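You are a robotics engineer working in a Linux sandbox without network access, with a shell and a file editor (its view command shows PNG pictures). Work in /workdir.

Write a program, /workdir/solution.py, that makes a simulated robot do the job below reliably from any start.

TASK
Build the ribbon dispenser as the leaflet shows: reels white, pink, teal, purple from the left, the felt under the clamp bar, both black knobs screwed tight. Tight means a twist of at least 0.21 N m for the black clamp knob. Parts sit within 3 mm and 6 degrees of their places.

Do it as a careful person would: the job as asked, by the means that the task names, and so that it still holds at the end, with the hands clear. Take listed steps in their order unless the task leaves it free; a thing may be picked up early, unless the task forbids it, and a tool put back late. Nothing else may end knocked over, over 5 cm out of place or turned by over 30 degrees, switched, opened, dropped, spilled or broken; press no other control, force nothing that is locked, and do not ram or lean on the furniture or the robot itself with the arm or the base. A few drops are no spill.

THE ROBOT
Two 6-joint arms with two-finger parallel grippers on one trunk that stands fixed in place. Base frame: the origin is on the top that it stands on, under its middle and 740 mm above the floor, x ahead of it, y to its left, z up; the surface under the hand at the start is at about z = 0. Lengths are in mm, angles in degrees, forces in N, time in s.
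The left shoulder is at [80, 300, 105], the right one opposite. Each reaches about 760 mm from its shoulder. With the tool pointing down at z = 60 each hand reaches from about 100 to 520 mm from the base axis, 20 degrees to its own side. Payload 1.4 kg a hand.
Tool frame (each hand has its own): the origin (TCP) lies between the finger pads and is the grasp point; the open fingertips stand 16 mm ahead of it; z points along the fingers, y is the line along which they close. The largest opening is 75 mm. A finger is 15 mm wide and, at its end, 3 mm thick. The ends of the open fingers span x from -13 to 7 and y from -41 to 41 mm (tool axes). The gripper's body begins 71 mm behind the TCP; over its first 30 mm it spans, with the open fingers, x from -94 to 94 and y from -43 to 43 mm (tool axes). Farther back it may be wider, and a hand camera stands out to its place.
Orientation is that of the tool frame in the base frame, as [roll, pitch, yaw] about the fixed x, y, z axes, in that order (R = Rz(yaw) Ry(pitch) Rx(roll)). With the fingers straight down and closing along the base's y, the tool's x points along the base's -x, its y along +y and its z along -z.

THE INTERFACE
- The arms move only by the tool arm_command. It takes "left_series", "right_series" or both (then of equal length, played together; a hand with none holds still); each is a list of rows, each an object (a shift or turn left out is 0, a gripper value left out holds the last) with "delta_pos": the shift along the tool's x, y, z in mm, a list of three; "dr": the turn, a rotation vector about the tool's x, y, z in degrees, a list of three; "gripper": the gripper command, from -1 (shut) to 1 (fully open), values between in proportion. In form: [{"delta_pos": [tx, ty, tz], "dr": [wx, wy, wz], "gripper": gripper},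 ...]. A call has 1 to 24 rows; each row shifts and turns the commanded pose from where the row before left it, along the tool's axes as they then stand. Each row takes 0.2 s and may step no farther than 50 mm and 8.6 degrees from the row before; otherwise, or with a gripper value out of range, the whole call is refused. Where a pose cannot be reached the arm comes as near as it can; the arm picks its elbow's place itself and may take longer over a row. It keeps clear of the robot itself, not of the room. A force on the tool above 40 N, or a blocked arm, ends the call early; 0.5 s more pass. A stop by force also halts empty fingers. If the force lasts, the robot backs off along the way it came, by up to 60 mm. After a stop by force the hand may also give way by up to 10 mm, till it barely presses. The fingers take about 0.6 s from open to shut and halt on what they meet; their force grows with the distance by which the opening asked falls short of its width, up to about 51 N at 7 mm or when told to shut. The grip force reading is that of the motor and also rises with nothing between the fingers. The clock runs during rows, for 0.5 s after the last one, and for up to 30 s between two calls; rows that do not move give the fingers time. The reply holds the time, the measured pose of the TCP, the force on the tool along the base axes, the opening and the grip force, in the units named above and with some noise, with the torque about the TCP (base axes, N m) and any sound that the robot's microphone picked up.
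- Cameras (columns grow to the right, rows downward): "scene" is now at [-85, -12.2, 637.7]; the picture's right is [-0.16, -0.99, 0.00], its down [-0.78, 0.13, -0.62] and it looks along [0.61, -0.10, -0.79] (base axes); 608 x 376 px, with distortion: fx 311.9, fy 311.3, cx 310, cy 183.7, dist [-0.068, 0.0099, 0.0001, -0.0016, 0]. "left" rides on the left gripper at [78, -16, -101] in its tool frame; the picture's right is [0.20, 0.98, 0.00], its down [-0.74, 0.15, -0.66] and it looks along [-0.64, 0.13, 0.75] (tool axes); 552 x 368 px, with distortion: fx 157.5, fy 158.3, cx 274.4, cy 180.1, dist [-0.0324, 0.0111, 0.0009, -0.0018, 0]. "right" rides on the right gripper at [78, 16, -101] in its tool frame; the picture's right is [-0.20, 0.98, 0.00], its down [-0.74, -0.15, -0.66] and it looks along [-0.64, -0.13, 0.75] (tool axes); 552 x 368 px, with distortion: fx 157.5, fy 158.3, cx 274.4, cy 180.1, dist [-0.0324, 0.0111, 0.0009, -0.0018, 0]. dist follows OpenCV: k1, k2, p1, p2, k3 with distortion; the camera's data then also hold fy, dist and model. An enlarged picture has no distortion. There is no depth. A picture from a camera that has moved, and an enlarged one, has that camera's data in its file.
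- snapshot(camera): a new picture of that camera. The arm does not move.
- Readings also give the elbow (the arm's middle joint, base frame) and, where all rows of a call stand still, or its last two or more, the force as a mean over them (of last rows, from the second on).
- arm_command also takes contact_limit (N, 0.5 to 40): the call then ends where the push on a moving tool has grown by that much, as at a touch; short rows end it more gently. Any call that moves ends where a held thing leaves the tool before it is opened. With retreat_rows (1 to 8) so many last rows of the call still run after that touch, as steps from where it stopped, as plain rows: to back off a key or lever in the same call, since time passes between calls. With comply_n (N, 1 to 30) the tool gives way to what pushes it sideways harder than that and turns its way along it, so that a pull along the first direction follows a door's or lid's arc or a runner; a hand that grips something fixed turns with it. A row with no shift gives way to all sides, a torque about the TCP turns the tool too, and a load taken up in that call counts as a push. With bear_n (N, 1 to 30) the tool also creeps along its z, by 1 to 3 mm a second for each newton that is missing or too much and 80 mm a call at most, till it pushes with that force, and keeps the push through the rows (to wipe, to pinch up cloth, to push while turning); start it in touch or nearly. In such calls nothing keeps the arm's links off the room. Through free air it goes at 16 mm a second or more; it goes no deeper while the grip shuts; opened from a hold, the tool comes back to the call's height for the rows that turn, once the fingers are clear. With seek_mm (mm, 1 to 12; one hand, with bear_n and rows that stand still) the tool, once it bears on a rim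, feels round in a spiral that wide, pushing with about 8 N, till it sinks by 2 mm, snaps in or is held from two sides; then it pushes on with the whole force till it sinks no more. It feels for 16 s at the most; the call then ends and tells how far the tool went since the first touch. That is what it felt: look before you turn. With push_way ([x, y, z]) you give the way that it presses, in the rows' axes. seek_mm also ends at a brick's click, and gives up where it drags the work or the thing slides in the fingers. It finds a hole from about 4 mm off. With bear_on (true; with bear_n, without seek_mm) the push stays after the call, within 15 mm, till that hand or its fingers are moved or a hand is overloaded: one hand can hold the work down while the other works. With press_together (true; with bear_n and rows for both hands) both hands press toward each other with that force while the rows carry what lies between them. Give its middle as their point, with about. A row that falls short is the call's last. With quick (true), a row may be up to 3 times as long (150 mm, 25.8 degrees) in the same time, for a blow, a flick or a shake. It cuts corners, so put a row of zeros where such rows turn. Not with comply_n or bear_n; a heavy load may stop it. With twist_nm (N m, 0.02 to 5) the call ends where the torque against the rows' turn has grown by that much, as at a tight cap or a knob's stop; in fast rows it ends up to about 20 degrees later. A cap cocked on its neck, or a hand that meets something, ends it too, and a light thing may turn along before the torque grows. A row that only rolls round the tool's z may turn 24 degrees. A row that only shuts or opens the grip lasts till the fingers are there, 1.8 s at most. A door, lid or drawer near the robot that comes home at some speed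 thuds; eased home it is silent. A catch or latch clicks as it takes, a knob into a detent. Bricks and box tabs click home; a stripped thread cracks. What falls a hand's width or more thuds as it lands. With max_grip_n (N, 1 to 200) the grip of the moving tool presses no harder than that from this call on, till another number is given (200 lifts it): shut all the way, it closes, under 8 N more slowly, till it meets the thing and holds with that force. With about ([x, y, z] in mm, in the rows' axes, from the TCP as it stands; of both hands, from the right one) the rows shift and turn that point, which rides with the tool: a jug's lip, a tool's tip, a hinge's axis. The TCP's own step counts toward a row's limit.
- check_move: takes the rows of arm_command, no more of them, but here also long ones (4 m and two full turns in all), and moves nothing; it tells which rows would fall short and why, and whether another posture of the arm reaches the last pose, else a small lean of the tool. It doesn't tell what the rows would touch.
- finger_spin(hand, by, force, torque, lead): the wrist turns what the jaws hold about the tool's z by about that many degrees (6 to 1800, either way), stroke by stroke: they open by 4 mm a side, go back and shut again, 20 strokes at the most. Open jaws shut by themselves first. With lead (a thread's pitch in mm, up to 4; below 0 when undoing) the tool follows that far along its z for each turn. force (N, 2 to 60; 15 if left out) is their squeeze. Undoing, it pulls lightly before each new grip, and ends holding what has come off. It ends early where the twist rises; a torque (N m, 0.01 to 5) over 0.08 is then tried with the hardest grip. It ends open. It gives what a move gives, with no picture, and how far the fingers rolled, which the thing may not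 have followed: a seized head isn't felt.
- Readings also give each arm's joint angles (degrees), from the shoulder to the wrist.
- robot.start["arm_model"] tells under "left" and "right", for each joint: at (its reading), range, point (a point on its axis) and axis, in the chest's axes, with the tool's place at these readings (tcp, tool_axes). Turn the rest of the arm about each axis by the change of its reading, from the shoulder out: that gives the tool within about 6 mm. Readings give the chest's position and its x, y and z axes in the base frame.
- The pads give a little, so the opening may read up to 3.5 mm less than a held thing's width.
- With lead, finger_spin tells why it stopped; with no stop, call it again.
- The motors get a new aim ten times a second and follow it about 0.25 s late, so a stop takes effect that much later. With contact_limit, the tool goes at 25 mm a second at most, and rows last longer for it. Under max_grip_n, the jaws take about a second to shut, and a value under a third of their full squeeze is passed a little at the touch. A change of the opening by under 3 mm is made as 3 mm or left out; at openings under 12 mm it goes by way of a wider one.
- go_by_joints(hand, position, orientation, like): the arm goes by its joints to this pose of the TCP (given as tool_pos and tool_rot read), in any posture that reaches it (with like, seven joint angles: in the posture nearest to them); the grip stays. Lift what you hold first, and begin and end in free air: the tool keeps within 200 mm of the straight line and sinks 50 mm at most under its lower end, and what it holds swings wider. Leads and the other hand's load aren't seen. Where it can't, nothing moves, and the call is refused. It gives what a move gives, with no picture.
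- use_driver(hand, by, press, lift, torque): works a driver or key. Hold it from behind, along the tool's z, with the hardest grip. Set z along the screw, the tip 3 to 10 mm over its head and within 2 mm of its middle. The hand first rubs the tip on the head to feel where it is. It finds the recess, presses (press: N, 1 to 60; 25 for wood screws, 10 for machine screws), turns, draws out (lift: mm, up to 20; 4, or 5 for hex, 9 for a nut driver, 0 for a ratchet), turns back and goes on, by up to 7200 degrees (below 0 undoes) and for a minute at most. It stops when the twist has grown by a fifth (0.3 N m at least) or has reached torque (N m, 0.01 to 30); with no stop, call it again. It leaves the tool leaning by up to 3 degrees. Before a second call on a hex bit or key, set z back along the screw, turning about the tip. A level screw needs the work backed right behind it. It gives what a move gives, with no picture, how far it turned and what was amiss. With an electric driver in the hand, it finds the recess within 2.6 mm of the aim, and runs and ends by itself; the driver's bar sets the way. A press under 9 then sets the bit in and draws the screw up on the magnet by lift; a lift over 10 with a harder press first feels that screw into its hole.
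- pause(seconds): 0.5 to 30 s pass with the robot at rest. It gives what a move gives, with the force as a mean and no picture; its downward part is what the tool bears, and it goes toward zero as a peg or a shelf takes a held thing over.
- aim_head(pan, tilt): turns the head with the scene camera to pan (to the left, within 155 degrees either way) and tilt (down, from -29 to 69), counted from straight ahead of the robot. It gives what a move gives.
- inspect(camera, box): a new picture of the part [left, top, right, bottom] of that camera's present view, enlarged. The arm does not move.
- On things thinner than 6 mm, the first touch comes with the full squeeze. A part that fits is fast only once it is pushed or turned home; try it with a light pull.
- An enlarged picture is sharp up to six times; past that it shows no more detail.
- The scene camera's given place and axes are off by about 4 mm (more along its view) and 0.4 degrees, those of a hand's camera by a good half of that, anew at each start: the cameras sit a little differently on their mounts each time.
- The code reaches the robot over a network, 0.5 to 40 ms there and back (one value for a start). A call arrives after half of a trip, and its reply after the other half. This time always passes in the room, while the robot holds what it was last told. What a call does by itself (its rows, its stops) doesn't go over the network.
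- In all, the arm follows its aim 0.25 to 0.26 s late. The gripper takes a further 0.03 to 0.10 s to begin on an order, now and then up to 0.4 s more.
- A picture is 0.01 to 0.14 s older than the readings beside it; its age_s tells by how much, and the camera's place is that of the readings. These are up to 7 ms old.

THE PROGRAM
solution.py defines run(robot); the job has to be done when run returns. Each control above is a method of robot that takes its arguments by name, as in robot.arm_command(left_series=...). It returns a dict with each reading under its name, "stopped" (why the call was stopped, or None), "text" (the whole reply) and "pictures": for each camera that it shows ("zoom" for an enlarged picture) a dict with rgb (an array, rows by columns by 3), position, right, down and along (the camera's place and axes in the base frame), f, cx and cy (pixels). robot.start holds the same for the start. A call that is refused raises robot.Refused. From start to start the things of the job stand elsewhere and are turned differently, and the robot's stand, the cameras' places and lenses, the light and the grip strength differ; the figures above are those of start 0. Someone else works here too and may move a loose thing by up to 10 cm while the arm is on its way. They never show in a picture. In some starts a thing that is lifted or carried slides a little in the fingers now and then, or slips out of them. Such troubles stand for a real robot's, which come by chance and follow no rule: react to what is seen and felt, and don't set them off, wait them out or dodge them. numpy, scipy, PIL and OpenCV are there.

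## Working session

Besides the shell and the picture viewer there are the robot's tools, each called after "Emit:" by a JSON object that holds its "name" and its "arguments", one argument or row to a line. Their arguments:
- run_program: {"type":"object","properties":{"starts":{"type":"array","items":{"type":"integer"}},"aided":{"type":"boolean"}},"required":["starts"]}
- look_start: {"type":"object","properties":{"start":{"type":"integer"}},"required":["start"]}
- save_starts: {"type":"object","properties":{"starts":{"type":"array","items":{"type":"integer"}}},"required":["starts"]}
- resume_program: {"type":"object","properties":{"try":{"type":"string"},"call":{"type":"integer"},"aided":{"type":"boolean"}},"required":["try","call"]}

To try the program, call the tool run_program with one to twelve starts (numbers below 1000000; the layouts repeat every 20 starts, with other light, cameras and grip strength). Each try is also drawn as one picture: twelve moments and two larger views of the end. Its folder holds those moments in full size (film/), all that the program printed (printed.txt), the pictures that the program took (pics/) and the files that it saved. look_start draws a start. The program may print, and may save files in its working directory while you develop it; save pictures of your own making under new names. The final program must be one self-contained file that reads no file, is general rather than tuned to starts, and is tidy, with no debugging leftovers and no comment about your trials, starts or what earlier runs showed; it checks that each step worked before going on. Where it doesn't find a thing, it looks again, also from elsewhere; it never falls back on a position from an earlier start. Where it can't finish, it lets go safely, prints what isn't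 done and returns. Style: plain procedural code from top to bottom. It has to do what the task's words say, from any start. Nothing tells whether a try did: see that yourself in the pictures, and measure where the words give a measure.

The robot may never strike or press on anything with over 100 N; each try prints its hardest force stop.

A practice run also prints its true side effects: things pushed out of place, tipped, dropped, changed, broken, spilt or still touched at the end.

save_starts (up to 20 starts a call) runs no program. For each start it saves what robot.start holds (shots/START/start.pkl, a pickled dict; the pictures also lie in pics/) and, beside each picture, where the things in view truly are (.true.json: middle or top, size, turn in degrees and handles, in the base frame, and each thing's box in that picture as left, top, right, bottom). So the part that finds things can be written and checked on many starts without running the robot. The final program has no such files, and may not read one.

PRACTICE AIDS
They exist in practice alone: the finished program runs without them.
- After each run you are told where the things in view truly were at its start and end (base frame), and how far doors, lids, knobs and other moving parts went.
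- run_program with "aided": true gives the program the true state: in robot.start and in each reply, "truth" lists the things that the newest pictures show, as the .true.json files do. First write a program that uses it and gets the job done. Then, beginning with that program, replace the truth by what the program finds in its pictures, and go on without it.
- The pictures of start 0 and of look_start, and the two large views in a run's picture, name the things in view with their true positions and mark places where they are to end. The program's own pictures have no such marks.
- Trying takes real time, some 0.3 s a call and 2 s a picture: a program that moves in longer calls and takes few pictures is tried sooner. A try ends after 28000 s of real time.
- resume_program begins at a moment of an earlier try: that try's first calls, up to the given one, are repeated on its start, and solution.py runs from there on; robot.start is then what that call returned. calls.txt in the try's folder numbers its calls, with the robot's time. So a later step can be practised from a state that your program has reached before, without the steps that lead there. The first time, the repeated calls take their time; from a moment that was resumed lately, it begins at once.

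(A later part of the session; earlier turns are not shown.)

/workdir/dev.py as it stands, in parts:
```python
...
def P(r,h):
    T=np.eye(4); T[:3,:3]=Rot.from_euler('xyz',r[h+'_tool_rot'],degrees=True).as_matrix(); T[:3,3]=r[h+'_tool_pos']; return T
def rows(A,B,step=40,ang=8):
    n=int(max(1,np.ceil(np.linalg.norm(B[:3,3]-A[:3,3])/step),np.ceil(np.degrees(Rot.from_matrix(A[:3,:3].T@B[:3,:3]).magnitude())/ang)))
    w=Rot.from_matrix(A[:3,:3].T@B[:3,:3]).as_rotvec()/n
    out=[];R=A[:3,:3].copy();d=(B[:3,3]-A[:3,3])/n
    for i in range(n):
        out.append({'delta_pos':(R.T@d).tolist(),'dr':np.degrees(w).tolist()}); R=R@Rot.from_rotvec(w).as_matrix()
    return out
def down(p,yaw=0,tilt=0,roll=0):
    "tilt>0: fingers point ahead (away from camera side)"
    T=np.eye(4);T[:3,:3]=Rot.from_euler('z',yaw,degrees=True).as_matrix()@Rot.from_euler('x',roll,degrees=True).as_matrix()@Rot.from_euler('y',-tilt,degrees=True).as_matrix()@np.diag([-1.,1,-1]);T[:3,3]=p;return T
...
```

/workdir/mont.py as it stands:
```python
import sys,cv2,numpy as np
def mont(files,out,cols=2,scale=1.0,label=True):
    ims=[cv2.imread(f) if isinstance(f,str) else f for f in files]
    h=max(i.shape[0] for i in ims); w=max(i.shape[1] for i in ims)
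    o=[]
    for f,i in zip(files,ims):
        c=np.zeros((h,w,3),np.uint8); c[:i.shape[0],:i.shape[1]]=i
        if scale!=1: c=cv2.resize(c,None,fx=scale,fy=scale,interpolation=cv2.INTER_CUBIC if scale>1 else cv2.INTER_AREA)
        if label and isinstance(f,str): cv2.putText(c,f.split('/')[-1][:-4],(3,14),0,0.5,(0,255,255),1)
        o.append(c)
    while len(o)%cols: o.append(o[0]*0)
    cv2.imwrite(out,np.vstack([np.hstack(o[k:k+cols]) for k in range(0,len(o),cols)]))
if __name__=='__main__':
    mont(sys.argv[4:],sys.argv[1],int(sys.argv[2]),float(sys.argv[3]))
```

```bash
cd /workdir; cat >> dev.py <<'EOF'
class Bot:
    def __init__(s,robot):
        s.robot=robot; s.r=robot.start; s.n=0
        s.cmd={h:P(robot.start,h) for h in ('left','right')}
    def go(s,h,T,g=None,quiet=False,step=40,**k):
        R=rows(s.cmd[h],T,step)
        if g is not None: R[0]['gripper']=g
        for i in range(0,len(R),24):
            r=s.r=s.robot.arm_command(**{h+'_series':R[i:i+24]},**k)
        s.cmd[h]=T; M=P(r,h)
        if r['stopped'] or 'out of reach' in r['text']: s.cmd[h]=M; print('  !!',r['stopped'],[l for l in r['text'].split('\n') if 'reach' in l])
        if not quiet: print(h,T[:3,3],'err',M[:3,3]-T[:3,3],Rot.from_matrix(M[:3,:3]@T[:3,:3].T).as_rotvec(degrees=True),r[h+'_contact_force'],r[h+'_gripper_width'],r['t'])
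        return r
    def pic(s,name,cam,box=None):
        r=s.robot.snapshot(camera=cam) if box is None else s.robot.inspect(camera=cam,box=[int(b) for b in box])
        p=r['pictures'][cam if box is None else 'zoom']; p['cam']=cam; p['read']={k:v for k,v in s.r.items() if k not in('pictures','text','arm_model')}
        if 'truth' in r: p['truth']=r['truth']
        pickle.dump(p,open(name+'.pkl','wb')); cv2.imwrite(name+'.png',p['rgb'][:,:,::-1]); return p
def proj(p,X):
    X=np.atleast_2d(X)-p['position']; x=X@p['right']/(X@p['along']); y=X@p['down']/(X@p['along'])
    if 'dist' in p:
        k1,k2,p1,p2,k3=p['dist']; r2=x*x+y*y; f=1+k1*r2+k2*r2*r2
        x,y=x*f+2*p1*x*y+p2*(r2+2*x*x),y*f+p1*(r2+2*y*y)+2*p2*x*y
    return np.c_[p['cx']+p['f']*x,p['cy']+p.get('fy',p['f'])*y]
def ray(p,uv):
    K=np.array([[p['f'],0,p['cx']],[0,p.get('fy',p['f']),p['cy']],[0,0,1]])
    n=cv2.undistortPoints(np.array(uv,float).reshape(-1,1,2),K,np.array(p.get('dist',np.zeros(5)),float)).reshape(-1,2)
    return n[:,:1]*p['right']+n[:,1:]*p['down']+p['along']
def onz(p,uv,z):
    d=ray(p,uv); return p['position']+d*((z-p['position'][2])/d[:,2])[:,None]
EOF
cat > solution.py <<'EOF'
import sys; sys.path.insert(0,'/workdir')
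from dev import *
def run(robot):
    b=Bot(robot)
    t=time.time()
    b.go('left',down([380,296,140],0,10)); b.go('right',down([380,-296,140],0,10))
    b.go('left',down([330,120,150],-70,30))
    b.pic('a_left1','left')
    b.go('left',down([300,-40,100],0,30))
    b.pic('a_left2','left'); b.pic('a_left2z','left',[120,20,420,220])
    b.go('left',down([300,60,130],0,20))
    b.go('right',down([330,-140,130],90,50))
    b.pic('a_right1','right'); b.pic('a_right1z','right',[170,100,380,260])
    b.pic('a_left3','left')
    p=b.pic('a_scene1','scene')
    c=proj(p,[300,60,170])[0]; b.pic('a_scene1z','scene',[c[0]-80,c[1]-50,c[0]+80,c[1]+50])
    b.go('left',down([300,60,130],-90,10))
    b.pic('a_scene2z','scene',[c[0]-80,c[1]-50,c[0]+80,c[1]+50])
    b.go('left',down([300,60,130],-90,10),g=-1); robot.pause(seconds=1)
    b.pic('a_scene3z','scene',[c[0]-80,c[1]-50,c[0]+80,c[1]+50])
    b.pic('a_left4','left'); b.pic('a_left4z','left',[200,100,350,230])
    b.go('left',down([300,60,130],-90,10),g=1)
    b.go('right',down([330,-300,130],0,10))
    b.go('left',down([385,60,130],-30,20))
    b.go('left',down([385,130,130],30,30))
    b.go('left',down([385,160,130],75,40))
    b.pic('a_left5','left'); b.pic('a_left5z','left',[170,0,380,140])
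    print(time.time()-t)
EOF
```

```text
(no output)
```

Emit:
{"name": "run_program", "arguments": {
  "starts": [0]
}}

```text
start 0: the program ran to its end; ended at 28 s after 28 calls; force stops 0; side effects: none; picture: runs/005_start0/film.png
truly, at the start (base frame, mm): wooden upright middle [385.0, 336.0, 47.0], turned -90.0 degrees; wooden upright middle [385.0, 290.0, 47.0], turned -90.0 degrees; wooden upright middle [386.0, 244.0, 47.0], turned -90.0 degrees; wooden upright middle [386.0, 198.0, 47.0], turned -90.0 degrees; wooden upright middle [386.0, 152.0, 47.0], turned -90.0 degrees; white lace reel middle [383.0, -320.0, 34.0], turned 2.0 degrees; pink ribbon reel middle [287.0, -414.0, 34.0], turned 2.0 degrees; teal ribbon reel middle [387.0, -410.0, 34.0], turned 2.0 degrees; purple ribbon reel middle [283.0, -324.0, 34.0], turned 2.0 degrees; green felt strip middle [241.0, 244.0, 19.0], turned -90.0 degrees; silver clamp bar middle [296.0, 244.0, 20.0], turned -90.0 degrees; black clamp knob middle [314.0, -262.0, 15.0], turned -170.0 degrees; black clamp knob middle [408.0, -225.0, 15.0], turned -130.0 degrees; board of uprights middle [331.0, 244.0, 8.0], turned -90.0 degrees; board of reels middle [334.0, -342.0, 7.0], turned -88.0 degrees; small pink lace top middle [602.0, 277.0, 31.0], its own corners (two of the hem, then the upper outer ends) [[618.0, 350.0, 10.0], [666.0, 185.0, 2.0], [597.0, 252.0, 1.0], [583.0, 273.0, 1.0]], the middle of its top edge [662.0, 247.0, 2.0], 15% lying open
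truly, at the end (base frame, mm): wooden upright middle [385.0, 336.0, 47.0], turned -90.0 degrees; wooden upright middle [385.0, 290.0, 47.0], turned -90.0 degrees; wooden upright middle [386.0, 244.0, 47.0], turned -90.0 degrees; wooden upright middle [386.0, 198.0, 47.0], turned -90.0 degrees; wooden upright middle [386.0, 152.0, 47.0], turned -90.0 degrees; white lace reel middle [383.0, -320.0, 34.0], turned 2.0 degrees; pink ribbon reel middle [287.0, -414.0, 34.0], turned 2.0 degrees; teal ribbon reel middle [387.0, -410.0, 34.0], turned 2.0 degrees; purple ribbon reel middle [283.0, -324.0, 34.0], turned 2.0 degrees; green felt strip middle [241.0, 244.0, 19.0], turned -90.0 degrees; silver clamp bar middle [296.0, 244.0, 20.0], turned -90.0 degrees; black clamp knob middle [314.0, -262.0, 15.0], turned -170.0 degrees; black clamp knob middle [408.0, -225.0, 15.0], turned -130.0 degrees; board of reels middle [334.0, -342.0, 7.0], turned -88.0 degrees; board of uprights middle [331.0, 244.0, 8.0], turned -90.0 degrees; dispenser base middle [314.0, -60.0, 25.0], turned -90.0 degrees
left [380. 296. 140.] err [0.1 0.5 0. ] [-0.1   0.1   0.28] [6.2, -0.3, 3.1] 74.9 0.9
right [ 380. -296.  140.] err [-0.1 -0.4 -0.6] [-0.   0.2  0.1] [-1.2, -0.1, -0.8] 74.9 1.9
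left [330. 120. 150.] err [ 1.2  1.  -0.1] [0.28 0.38 0.55] [-2.0, 0.4, -1.6] 74.9 4.5
left [300. -40. 100.] err [0.8 1.1 0.3] [-0.   0.1  0. ] [-1.1, 4.4, -0.5] 74.9 6.8
left [300.  60. 130.] err [ 0.5 -1.7  1.1] [-0.19 -0.5   0.43] [-3.9, 0.8, -2.6] 74.9 8.2
right [ 330. -140.  130.] err [-1.1 -0.5 -1.4] [-0.1   0.13 -0.35] [4.2, -1.0, 1.3] 74.9 11.3
left [300.  60. 130.] err [1.  1.4 0.5] [-0.  -0.   0.3] [-4.2, 5.0, -3.8] 74.9 14.5
left [300.  60. 130.] err [0.6 0.6 0.8] [ 0.   -0.2   0.23] [0.0, 0.4, -0.2] 0.0 15.7
left [300.  60. 130.] err [0.6 0.7 0.6] [ 0.   -0.1   0.22] [-0.1, 1.0, -0.8] 74.9 18.6
right [ 330. -300.  130.] err [ 0.2 -0.1 -1.5] [ 0.  -0.3  0.5] [-1.7, -0.2, -0.8] 74.9 21.7
left [385.  60. 130.] err [-2.8 -2.3  0.1] [-0.05 -0.09 -0.5 ] [-7.3, 6.1, -5.3] 74.9 24.1
left [385. 130. 130.] err [-0.7 -1.9 -1.7] [ 0.03  0.13 -0.35] [-0.9, 1.4, -1.2] 74.9 26.2
  !! None ['left hand out of reach, approached as far as the arm can: row 6 (row 6: joint 4 at its end (1 is at the shoulder); short by 4.0 mm and 7.0 degrees)']
left [385. 160. 130.] err [-0.4 -4.7 -1.9] [-2.18  0.75 -8.2 ] [-0.6, 0.0, -0.3] 74.9 27.9
37.99960160255432
```

```bash
cd /workdir; d=$(ls -d runs/* | tail -1); python3 mont.py pics/m.png 3 1.0 $d/a_*.png
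```

```text
(no output)
```

View /workdir/pics/m.png

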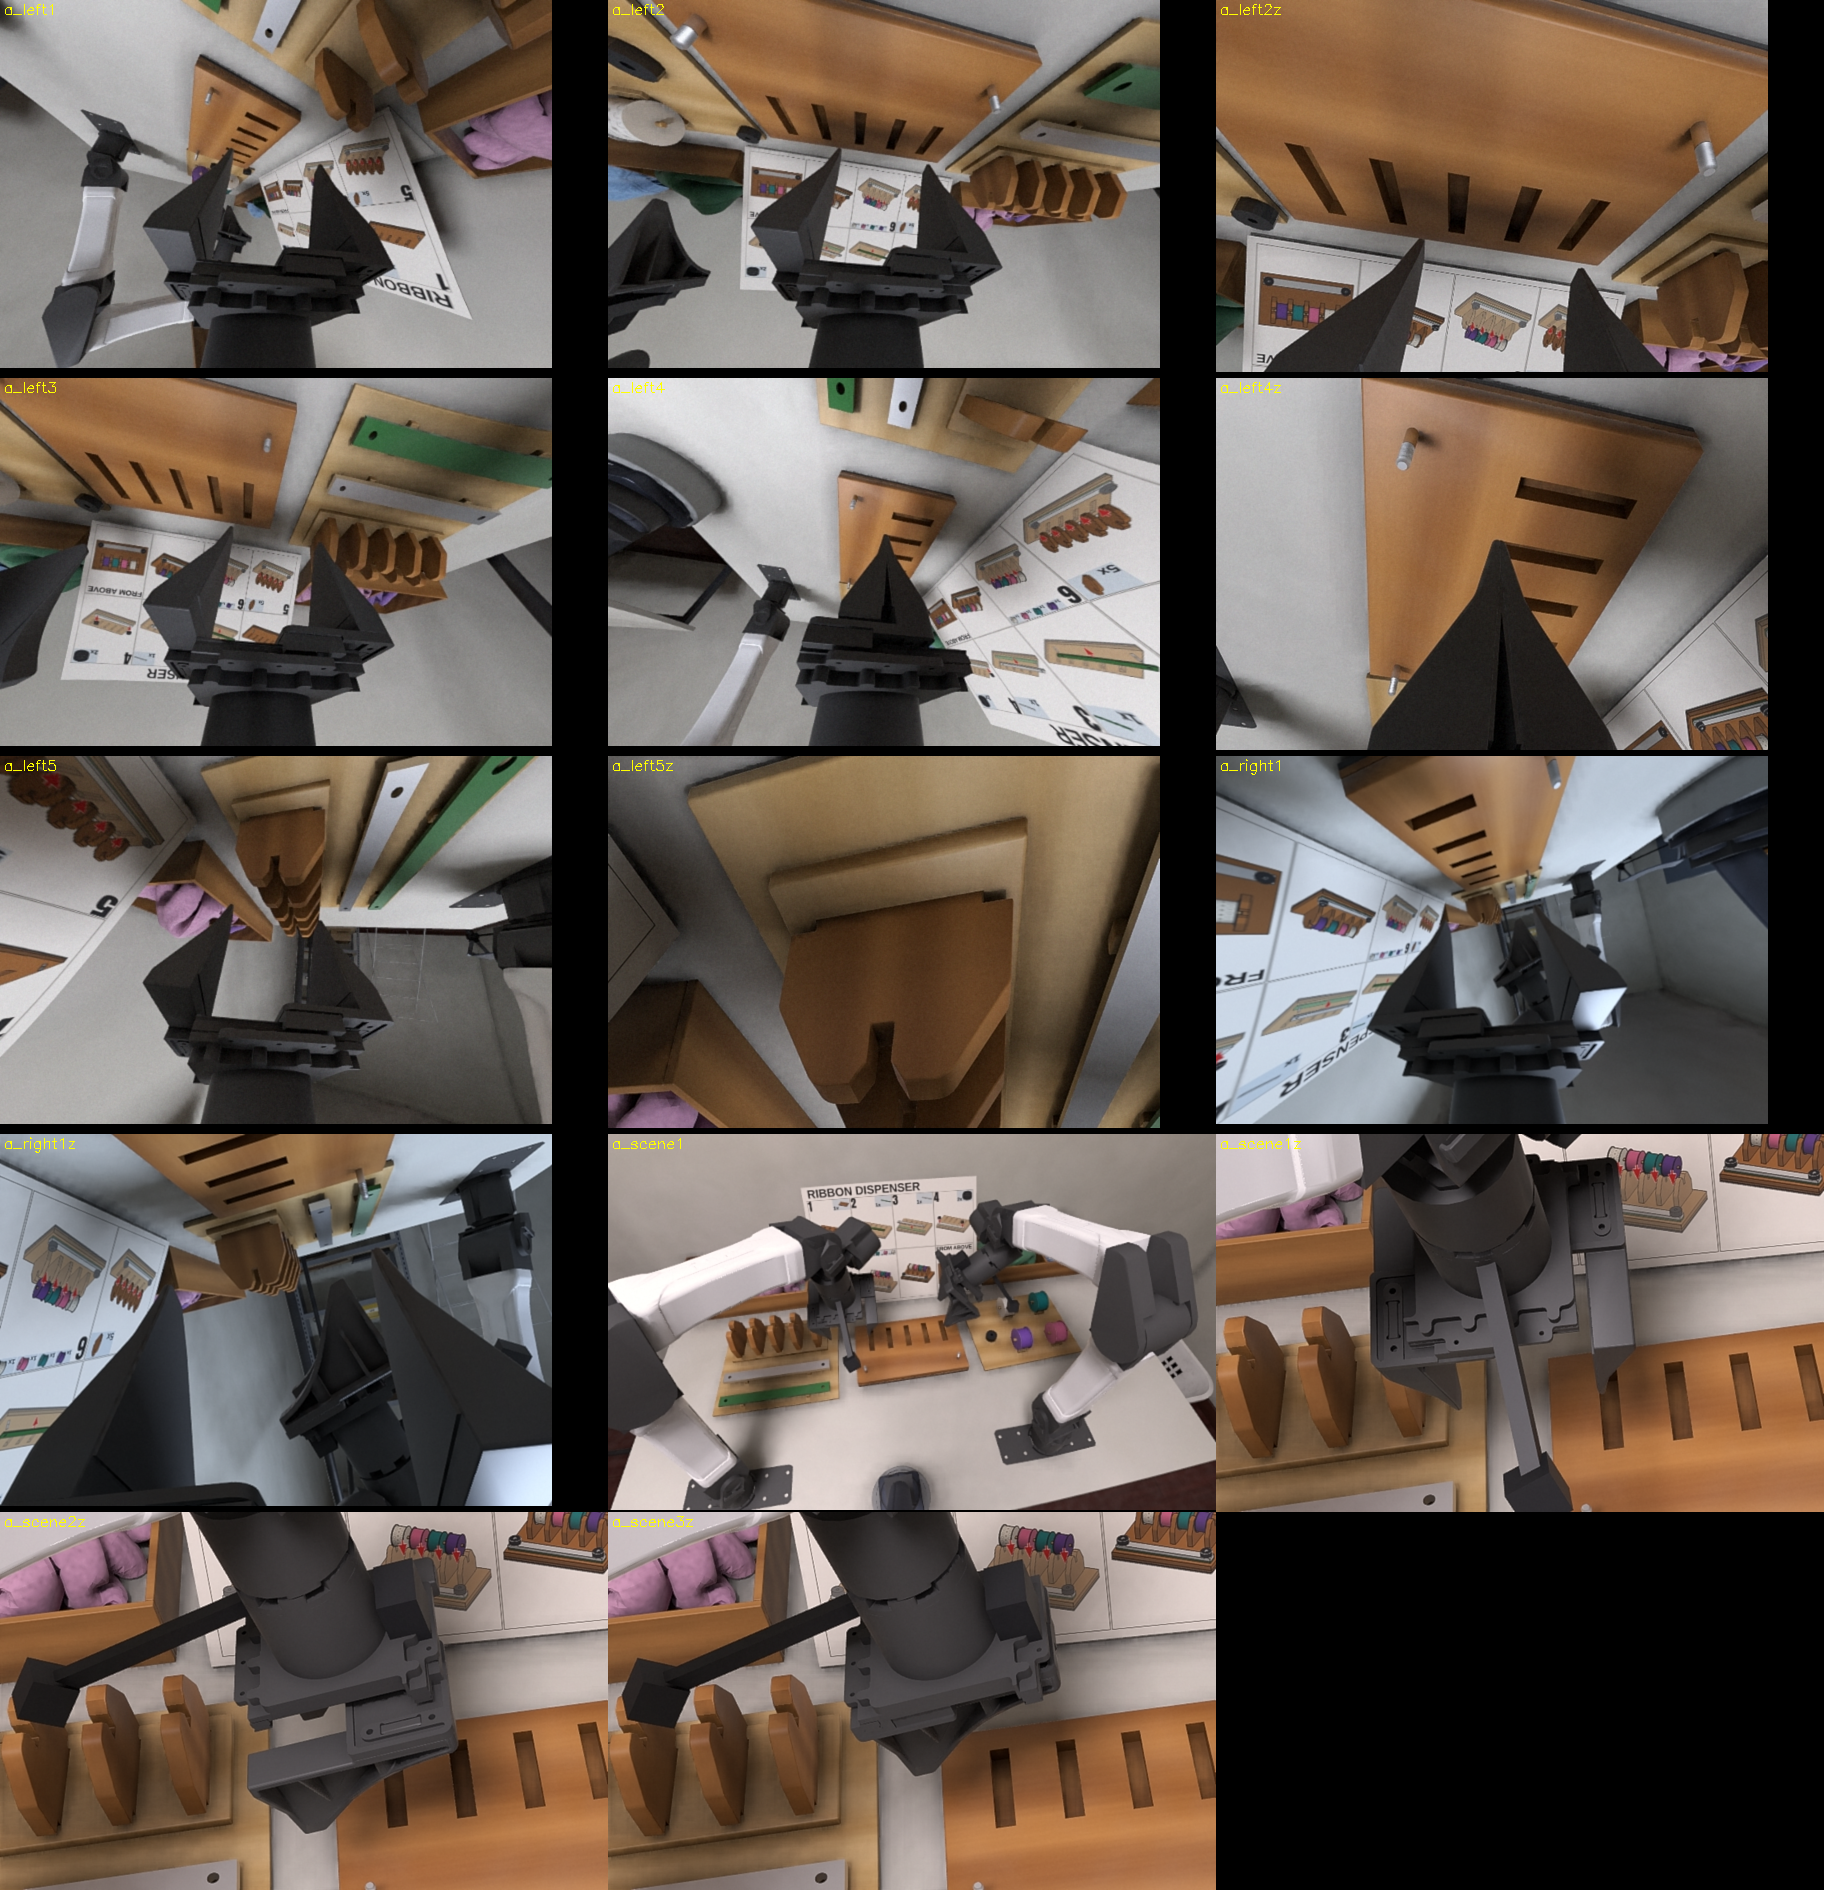

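```bash
cd /workdir; cat > solution.py <<'EOF'
import sys; sys.path.insert(0,'/workdir')
from dev import *
def run(robot):
    b=Bot(robot)
    def z(name,cam,X,half):
        p=b.last[cam]
        c=proj(p,X)[0]; W,H=p['rgb'].shape[1],p['rgb'].shape[0]
        c=np.clip(c,[half,half*H/W],[W-half,H-half*H/W])
        return b.pic(name,cam,[c[0]-half,c[1]-half*H/W,c[0]+half,c[1]+half*H/W])
    b.last={}
    def s(name,cam):
        b.last[cam]=p=b.pic(name,cam); return p
    b.go('left',down([380,296,140],0,10)); b.go('right',down([380,-296,140],0,10))
    b.go('left',down([300,120,140],0,10))
    b.go('left',down([300,20,80],0,0))
    p=s('b_l1','left'); print([t for t in p['truth'] if 'base' in t['name']])
    z('b_l1z','left',[260,45,35],50); z('b_l1y','left',[345,20,24],80)
    b.go('left',down([350,-10,70],-90,0))
    s('b_l2','left'); z('b_l2z','left',[345,20,24],90); z('b_l2y','left',[345,-60,24],90)
    b.go('left',down([230,20,60],-45,10))
    s('b_l3','left'); z('b_l3z','left',[260,45,35],50)
    b.go('left',down([260,20,130],-45,10))
    b.go('left',down([280,170,100],0,0))
    s('b_l4','left'); z('b_l4z','left',[241,139,21],50);z('b_l4y','left',[296,139,24],50)
    b.go('left',down([280,170,140],0,10))
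    b.go('right',down([300,-324,110],0,0))
    s('b_r1','right'); z('b_r1z','right',[283,-324,34],60); z('b_r1y','right',[383,-320,34],50); z('b_r1x','right',[314,-262,15],46)
    b.go('right',down([300,-300,120],-70,10))
    s('b_r2','right'); z('b_r2z','right',[283,-324,34],60); z('b_r2y','right',[287,-414,34],50)
    s('b_s','scene'); z('b_sz','scene',[314,-60,24],65); z('b_sy','scene',[330,244,24],75)
    print(b.r['truth'] if 'truth' in b.r else None)
EOF
```

```text
(no output)
```

Emit:
{"name": "run_program", "arguments": {
  "starts": [0],
  "aided": true
}}

```text
start 0: the program ran to its end; ended at 17 s after 32 calls; force stops 0; side effects: none; picture: runs/006_start0/film.png
truly, at the start (base frame, mm): wooden upright middle [385.0, 336.0, 47.0], turned -90.0 degrees; wooden upright middle [385.0, 290.0, 47.0], turned -90.0 degrees; wooden upright middle [386.0, 244.0, 47.0], turned -90.0 degrees; wooden upright middle [386.0, 198.0, 47.0], turned -90.0 degrees; wooden upright middle [386.0, 152.0, 47.0], turned -90.0 degrees; white lace reel middle [383.0, -320.0, 34.0], turned 2.0 degrees; pink ribbon reel middle [287.0, -414.0, 34.0], turned 2.0 degrees; teal ribbon reel middle [387.0, -410.0, 34.0], turned 2.0 degrees; purple ribbon reel middle [283.0, -324.0, 34.0], turned 2.0 degrees; green felt strip middle [241.0, 244.0, 19.0], turned -90.0 degrees; silver clamp bar middle [296.0, 244.0, 20.0], turned -90.0 degrees; black clamp knob middle [314.0, -262.0, 15.0], turned -170.0 degrees; black clamp knob middle [408.0, -225.0, 15.0], turned -130.0 degrees; board of uprights middle [331.0, 244.0, 8.0], turned -90.0 degrees; board of reels middle [334.0, -342.0, 7.0], turned -88.0 degrees; small pink lace top middle [602.0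, 277.0, 31.0], its own corners (two of the hem, then the upper outer ends) [[618.0, 350.0, 10.0], [666.0, 185.0, 2.0], [597.0, 252.0, 1.0], [583.0, 273.0, 1.0]], the middle of its top edge [662.0, 247.0, 2.0], 15% lying open
truly, at the end (base frame, mm): wooden upright middle [385.0, 336.0, 47.0], turned -90.0 degrees; wooden upright middle [385.0, 290.0, 47.0], turned -90.0 degrees; wooden upright middle [386.0, 244.0, 47.0], turned -90.0 degrees; wooden upright middle [386.0, 198.0, 47.0], turned -90.0 degrees; wooden upright middle [386.0, 152.0, 47.0], turned -90.0 degrees; white lace reel middle [383.0, -320.0, 34.0], turned 2.0 degrees; pink ribbon reel middle [287.0, -414.0, 34.0], turned 2.0 degrees; teal ribbon reel middle [387.0, -410.0, 34.0], turned 2.0 degrees; purple ribbon reel middle [283.0, -324.0, 34.0], turned 2.0 degrees; green felt strip middle [241.0, 244.0, 19.0], turned -90.0 degrees; silver clamp bar middle [296.0, 244.0, 20.0], turned -90.0 degrees; black clamp knob middle [314.0, -262.0, 15.0], turned -170.0 degrees; black clamp knob middle [408.0, -225.0, 15.0], turned -130.0 degrees; board of reels middle [334.0, -342.0, 7.0], turned -88.0 degrees; board of uprights middle [331.0, 244.0, 8.0], turned -90.0 degrees; dispenser base middle [314.0, -60.0, 25.0], turned -90.0 degrees
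.1  0.5  0.22] [3.8, -2.3, 0.4] 74.9 13.5
right [ 300. -324.  110.] err [ 2.2  1.5 -0.2] [ 0.2 -0.1 -0.1] [-4.5, 2.0, -2.5] 74.9 14.6
right [ 300. -300.  120.] err [ 1.  -0.3  0.4] [ 0.35 -0.08 -0.07] [0.6, -0.7, 1.3] 74.9 17.2
[{'name': 'wooden upright', 'centre': [385.0, 336.0, 47.0], 'size': [12.0, 80.0, 78.0], 'yaw': -90.0, 'tilt': 0, 'foot_top_z': [8.0, 86.0]}, {'name': 'wooden upright', 'centre': [385.0, 290.0, 47.0], 'size': [12.0, 80.0, 78.0], 'yaw': -90.0, 'tilt': 0, 'foot_top_z': [8.0, 86.0]}, {'name': 'wooden upright', 'centre': [386.0, 244.0, 47.0], 'size': [12.0, 80.0, 78.0], 'yaw': -90.0, 'tilt': 0, 'foot_top_z': [8.0, 86.0]}, {'name': 'wooden upright', 'centre': [386.0, 198.0, 47.0], 'size': [12.0, 80.0, 78.0], 'yaw': -90.0, 'tilt': 0, 'foot_top_z': [8.0, 86.0]}, {'name': 'wooden upright', 'centre': [386.0, 152.0, 47.0], 'size': [12.0, 80.0, 78.0], 'yaw': -90.0, 'tilt': 0, 'foot_top_z': [8.0, 86.0]}, {'name': 'white lace reel', 'centre': [383.0, -320.0, 34.0], 'size': [52.0, 52.0, 41.0], 'yaw': 2.0, 'tilt': 90, 'foot_top_z': [8.0, 60.0]}, {'name': 'pink ribbon reel', 'centre': [287.0, -414.0, 34.0], 'size': [52.0, 52.0, 41.0], 'yaw': 2.0, 'tilt': 90, 'foot_top_z': [8.0, 60.0]}, {'name': 'teal ribbon reel', 'centre': [387.0, -410.0, 34.0], 'size': [52.0, 52.0, 41.0], 'yaw': 2.0, 'tilt': 90, 'foot_top_z': [8.0, 60.0]}, {'name': 'purple ribbon reel', 'centre': [283.0, -324.0, 34.0], 'size': [52.0, 52.0, 41.0], 'yaw': 2.0, 'tilt': 90, 'foot_top_z': [8.0, 60.0]}, {'name': 'green felt strip', 'centre': [241.0, 244.0, 19.0], 'size': [236.0, 22.0, 5.0], 'yaw': -90.0, 'tilt': 0, 'foot_top_z': [16.0, 21.0]}, {'name': 'silver clamp bar', 'centre': [296.0, 244.0, 20.0], 'size': [236.0, 22.0, 8.0], 'yaw': -90.0, 'tilt': 0, 'foot_top_z': [16.0, 24.0]}, {'name': 'black clamp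 knob', 'centre': [314.0, -262.0, 15.0], 'size': [28.0, 28.0, 13.0], 'yaw': -170.0, 'tilt': 0, 'foot_top_z': [8.0, 21.0]}, {'name': 'black clamp knob', 'centre': [408.0, -225.0, 15.0], 'size': [28.0, 28.0, 13.0], 'yaw': -130.0, 'tilt': 0, 'foot_top_z': [8.0, 21.0]}, {'name': 'board of reels', 'centre': [334.0, -342.0, 7.0], 'size': [250.0, 200.0, 14.0], 'yaw': -88.0, 'tilt': 0, 'foot_top_z': [0.0, 15.0]}, {'name': 'board of uprights', 'centre': [331.0, 244.0, 8.0], 'size': [270.0, 230.0, 16.0], 'yaw': -90.0, 'tilt': 0, 'foot_top_z': [0.0, 16.0]}, {'name': 'dispenser base', 'centre': [314.0, -60.0, 25.0], 'size': [250.0, 155.0, 50.0], 'yaw': -90.0, 'tilt': 0, 'foot_top_z': [0.0, 50.0]}]
```

```bash
cd /workdir; d=$(ls -d runs/* | tail -1); grep -o "{'name': 'dispenser base[^}]*}" $d/printed.txt | head -1; python3 mont.py pics/m.png 3 1.0 $d/b_l*.png;  python3 mont.py pics/m2.png 3 1.0 $d/b_r*.png $d/b_s?.png
```

```text
{'name': 'dispenser base', 'centre': [314.0, -60.0, 25.0], 'size': [250.0, 155.0, 50.0], 'yaw': -90.0, 'tilt': 0, 'foot_top_z': [0.0, 50.0]}
```

View /workdir/pics/m.png

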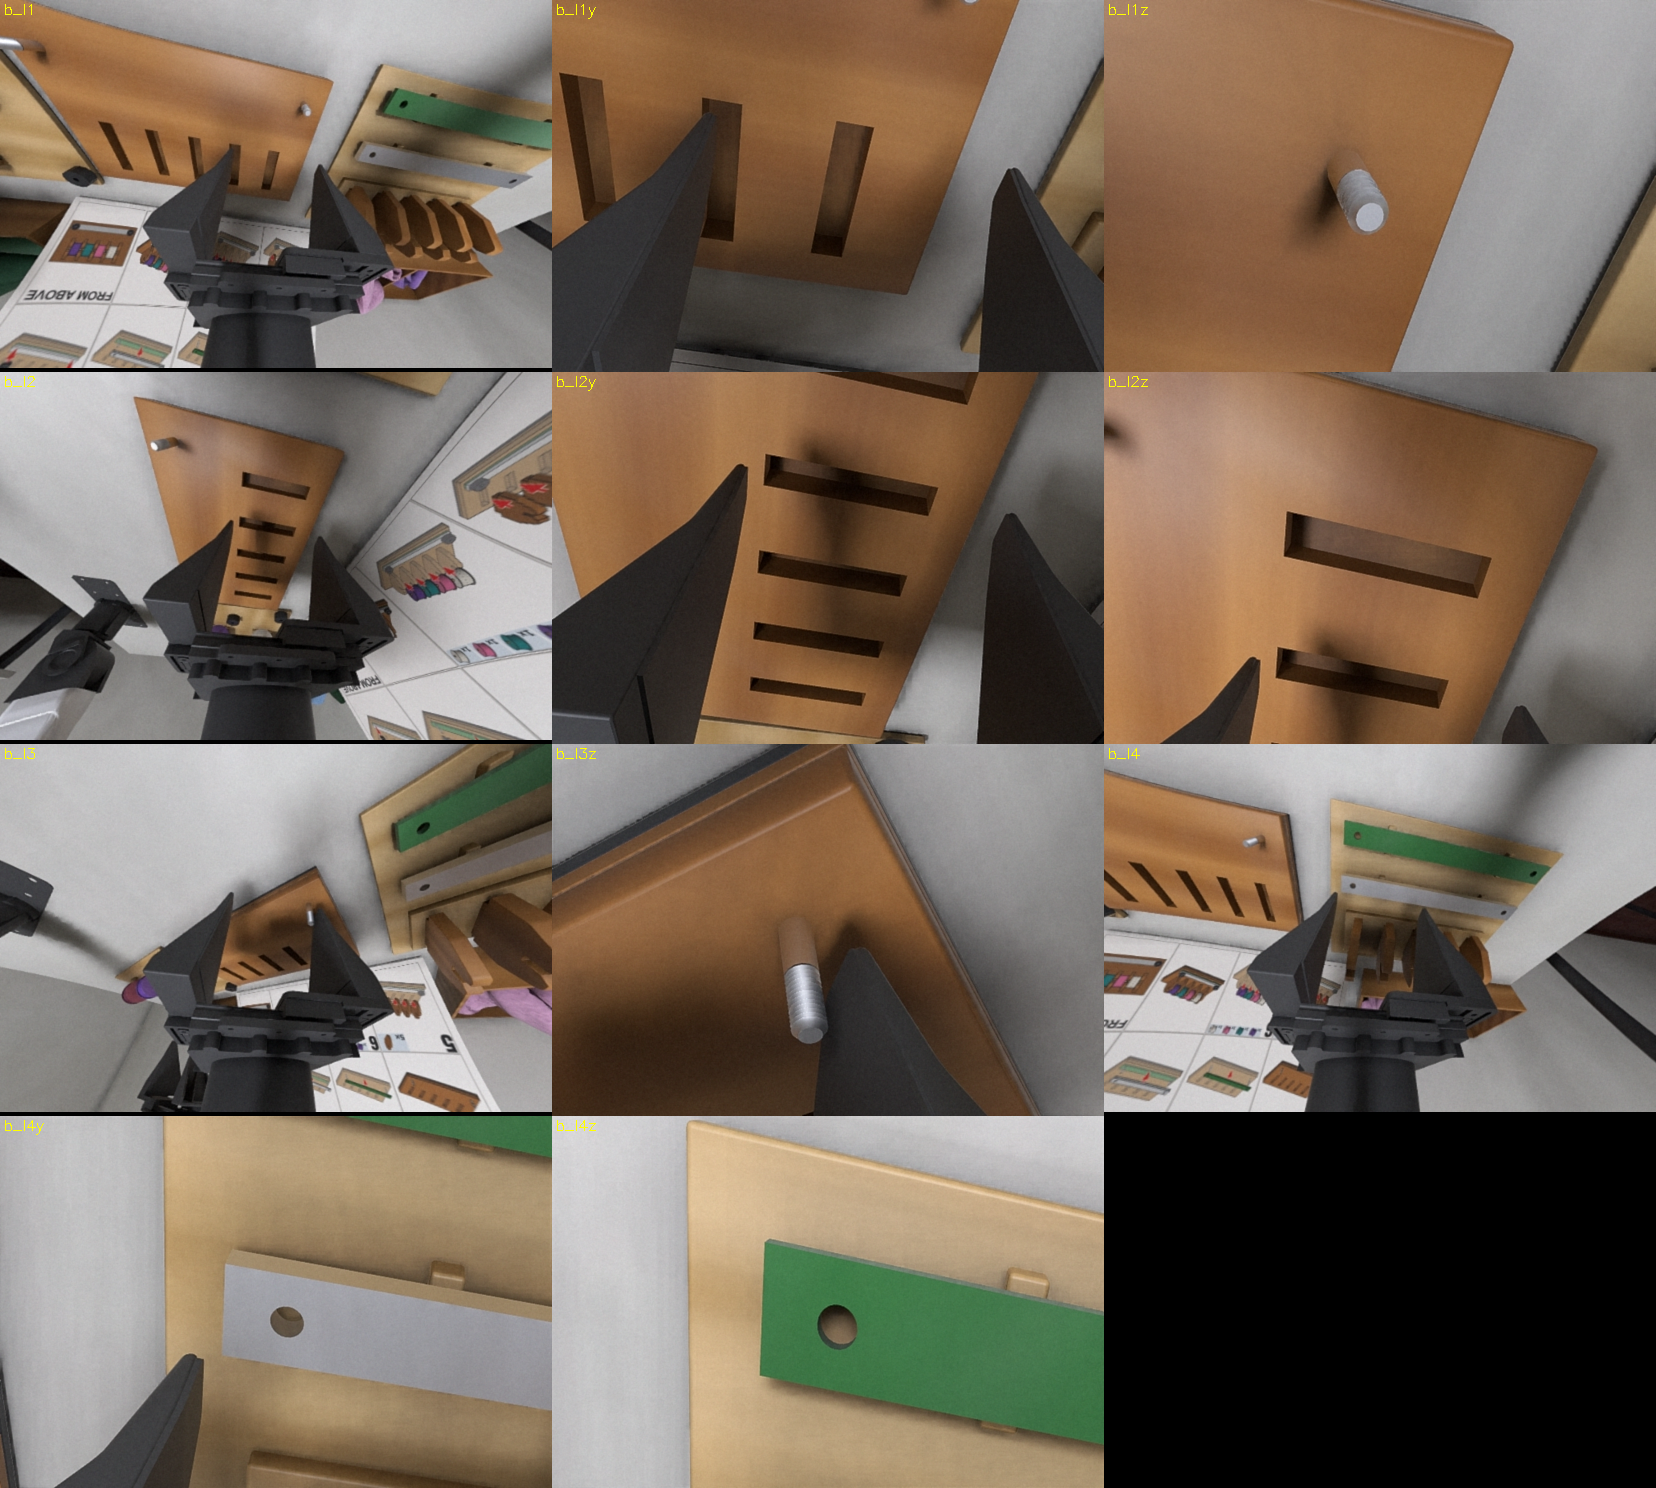

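View /workdir/pics/m2.png

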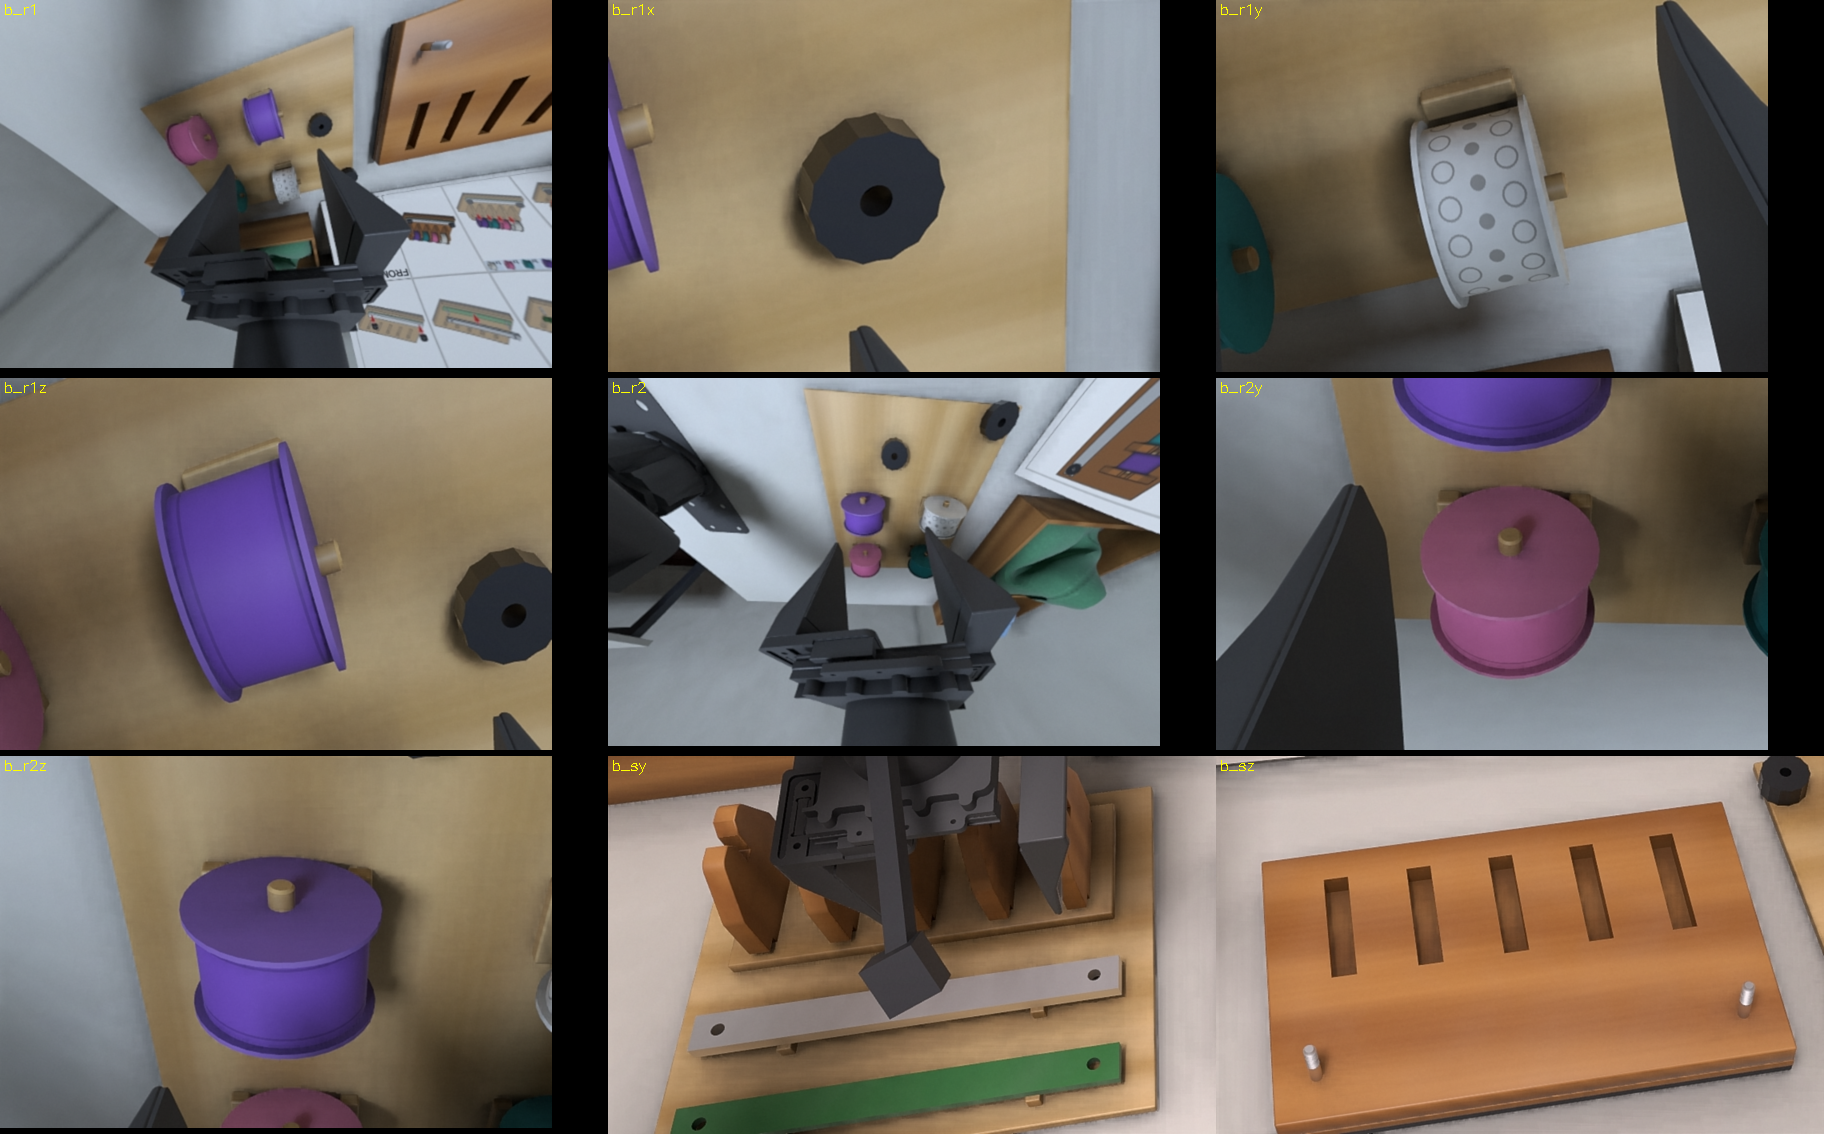

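```bash
cd /workdir; python3 -c "
from dev import *
p=pickle.load(open('runs/006_start0/b_sz.pkl','rb'))
for z in (22,24,26):
  print(z,onz(p,[(46,106),(506,46),(579,291),(108,123),(132,121),(140,218),(116,221),(433,80),(456,78),(480,170),(456,172),(100,321),(528,258)],z)[:,:2].round(1).tolist())
print(onz(p,[(95,293),(532,229)],50))
p=pickle.load(open('runs/005_start0/a_left5z.pkl','rb'))
im=cv2.resize(p['rgb'][:,:,::-1],None,fx=2.5,fy=2.5,interpolation=cv2.INTER_CUBIC)
im=np.clip(255*(im/255.)**0.6,0,255).astype(np.uint8)
for x in range(0,552,50): cv2.line(im,(int(x*2.5),0),(int(x*2.5),12),(0,255,255)); cv2.putText(im,str(x),(int(x*2.5),24),0,.5,(0,255,255))
for y in range(0,372,50): cv2.line(im,(0,int(y*2.5)),(12,int(y*2.5)),(0,255,255)); cv2.putText(im,str(y),(14,int(y*2.5)),0,.5,(0,255,255))
cv2.imwrite('pics/m.png',im)
"

```

```text
22 [[390.4, 68.6], [391.1, -180.7], [237.7, -180.6], [374.0, 36.9], [373.3, 24.4], [312.8, 24.8], [313.0, 36.7], [374.6, -136.7], [373.9, -149.2], [313.8, -148.9], [314.6, -136.5], [258.5, 47.9], [259.4, -160.7]]
24 [[388.8, 68.3], [389.6, -180.1], [236.6, -180.0], [372.5, 36.8], [371.8, 24.3], [311.6, 24.7], [311.7, 36.6], [373.1, -136.3], [372.4, -148.7], [312.5, -148.4], [313.3, -136.1], [257.3, 47.7], [258.3, -160.2]]
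26 [[387.3, 68.1], [388.1, -179.6], [235.6, -179.5], [371.0, 36.6], [370.3, 24.2], [310.3, 24.6], [310.4, 36.4], [371.6, -135.9], [370.9, -148.3], [311.2, -148.0], [312.0, -135.7], [256.2, 47.5], [257.2, -159.8]]
[[ 257.61   46.57   50.  ]
 [ 258.88 -159.61   50.  ]]
```

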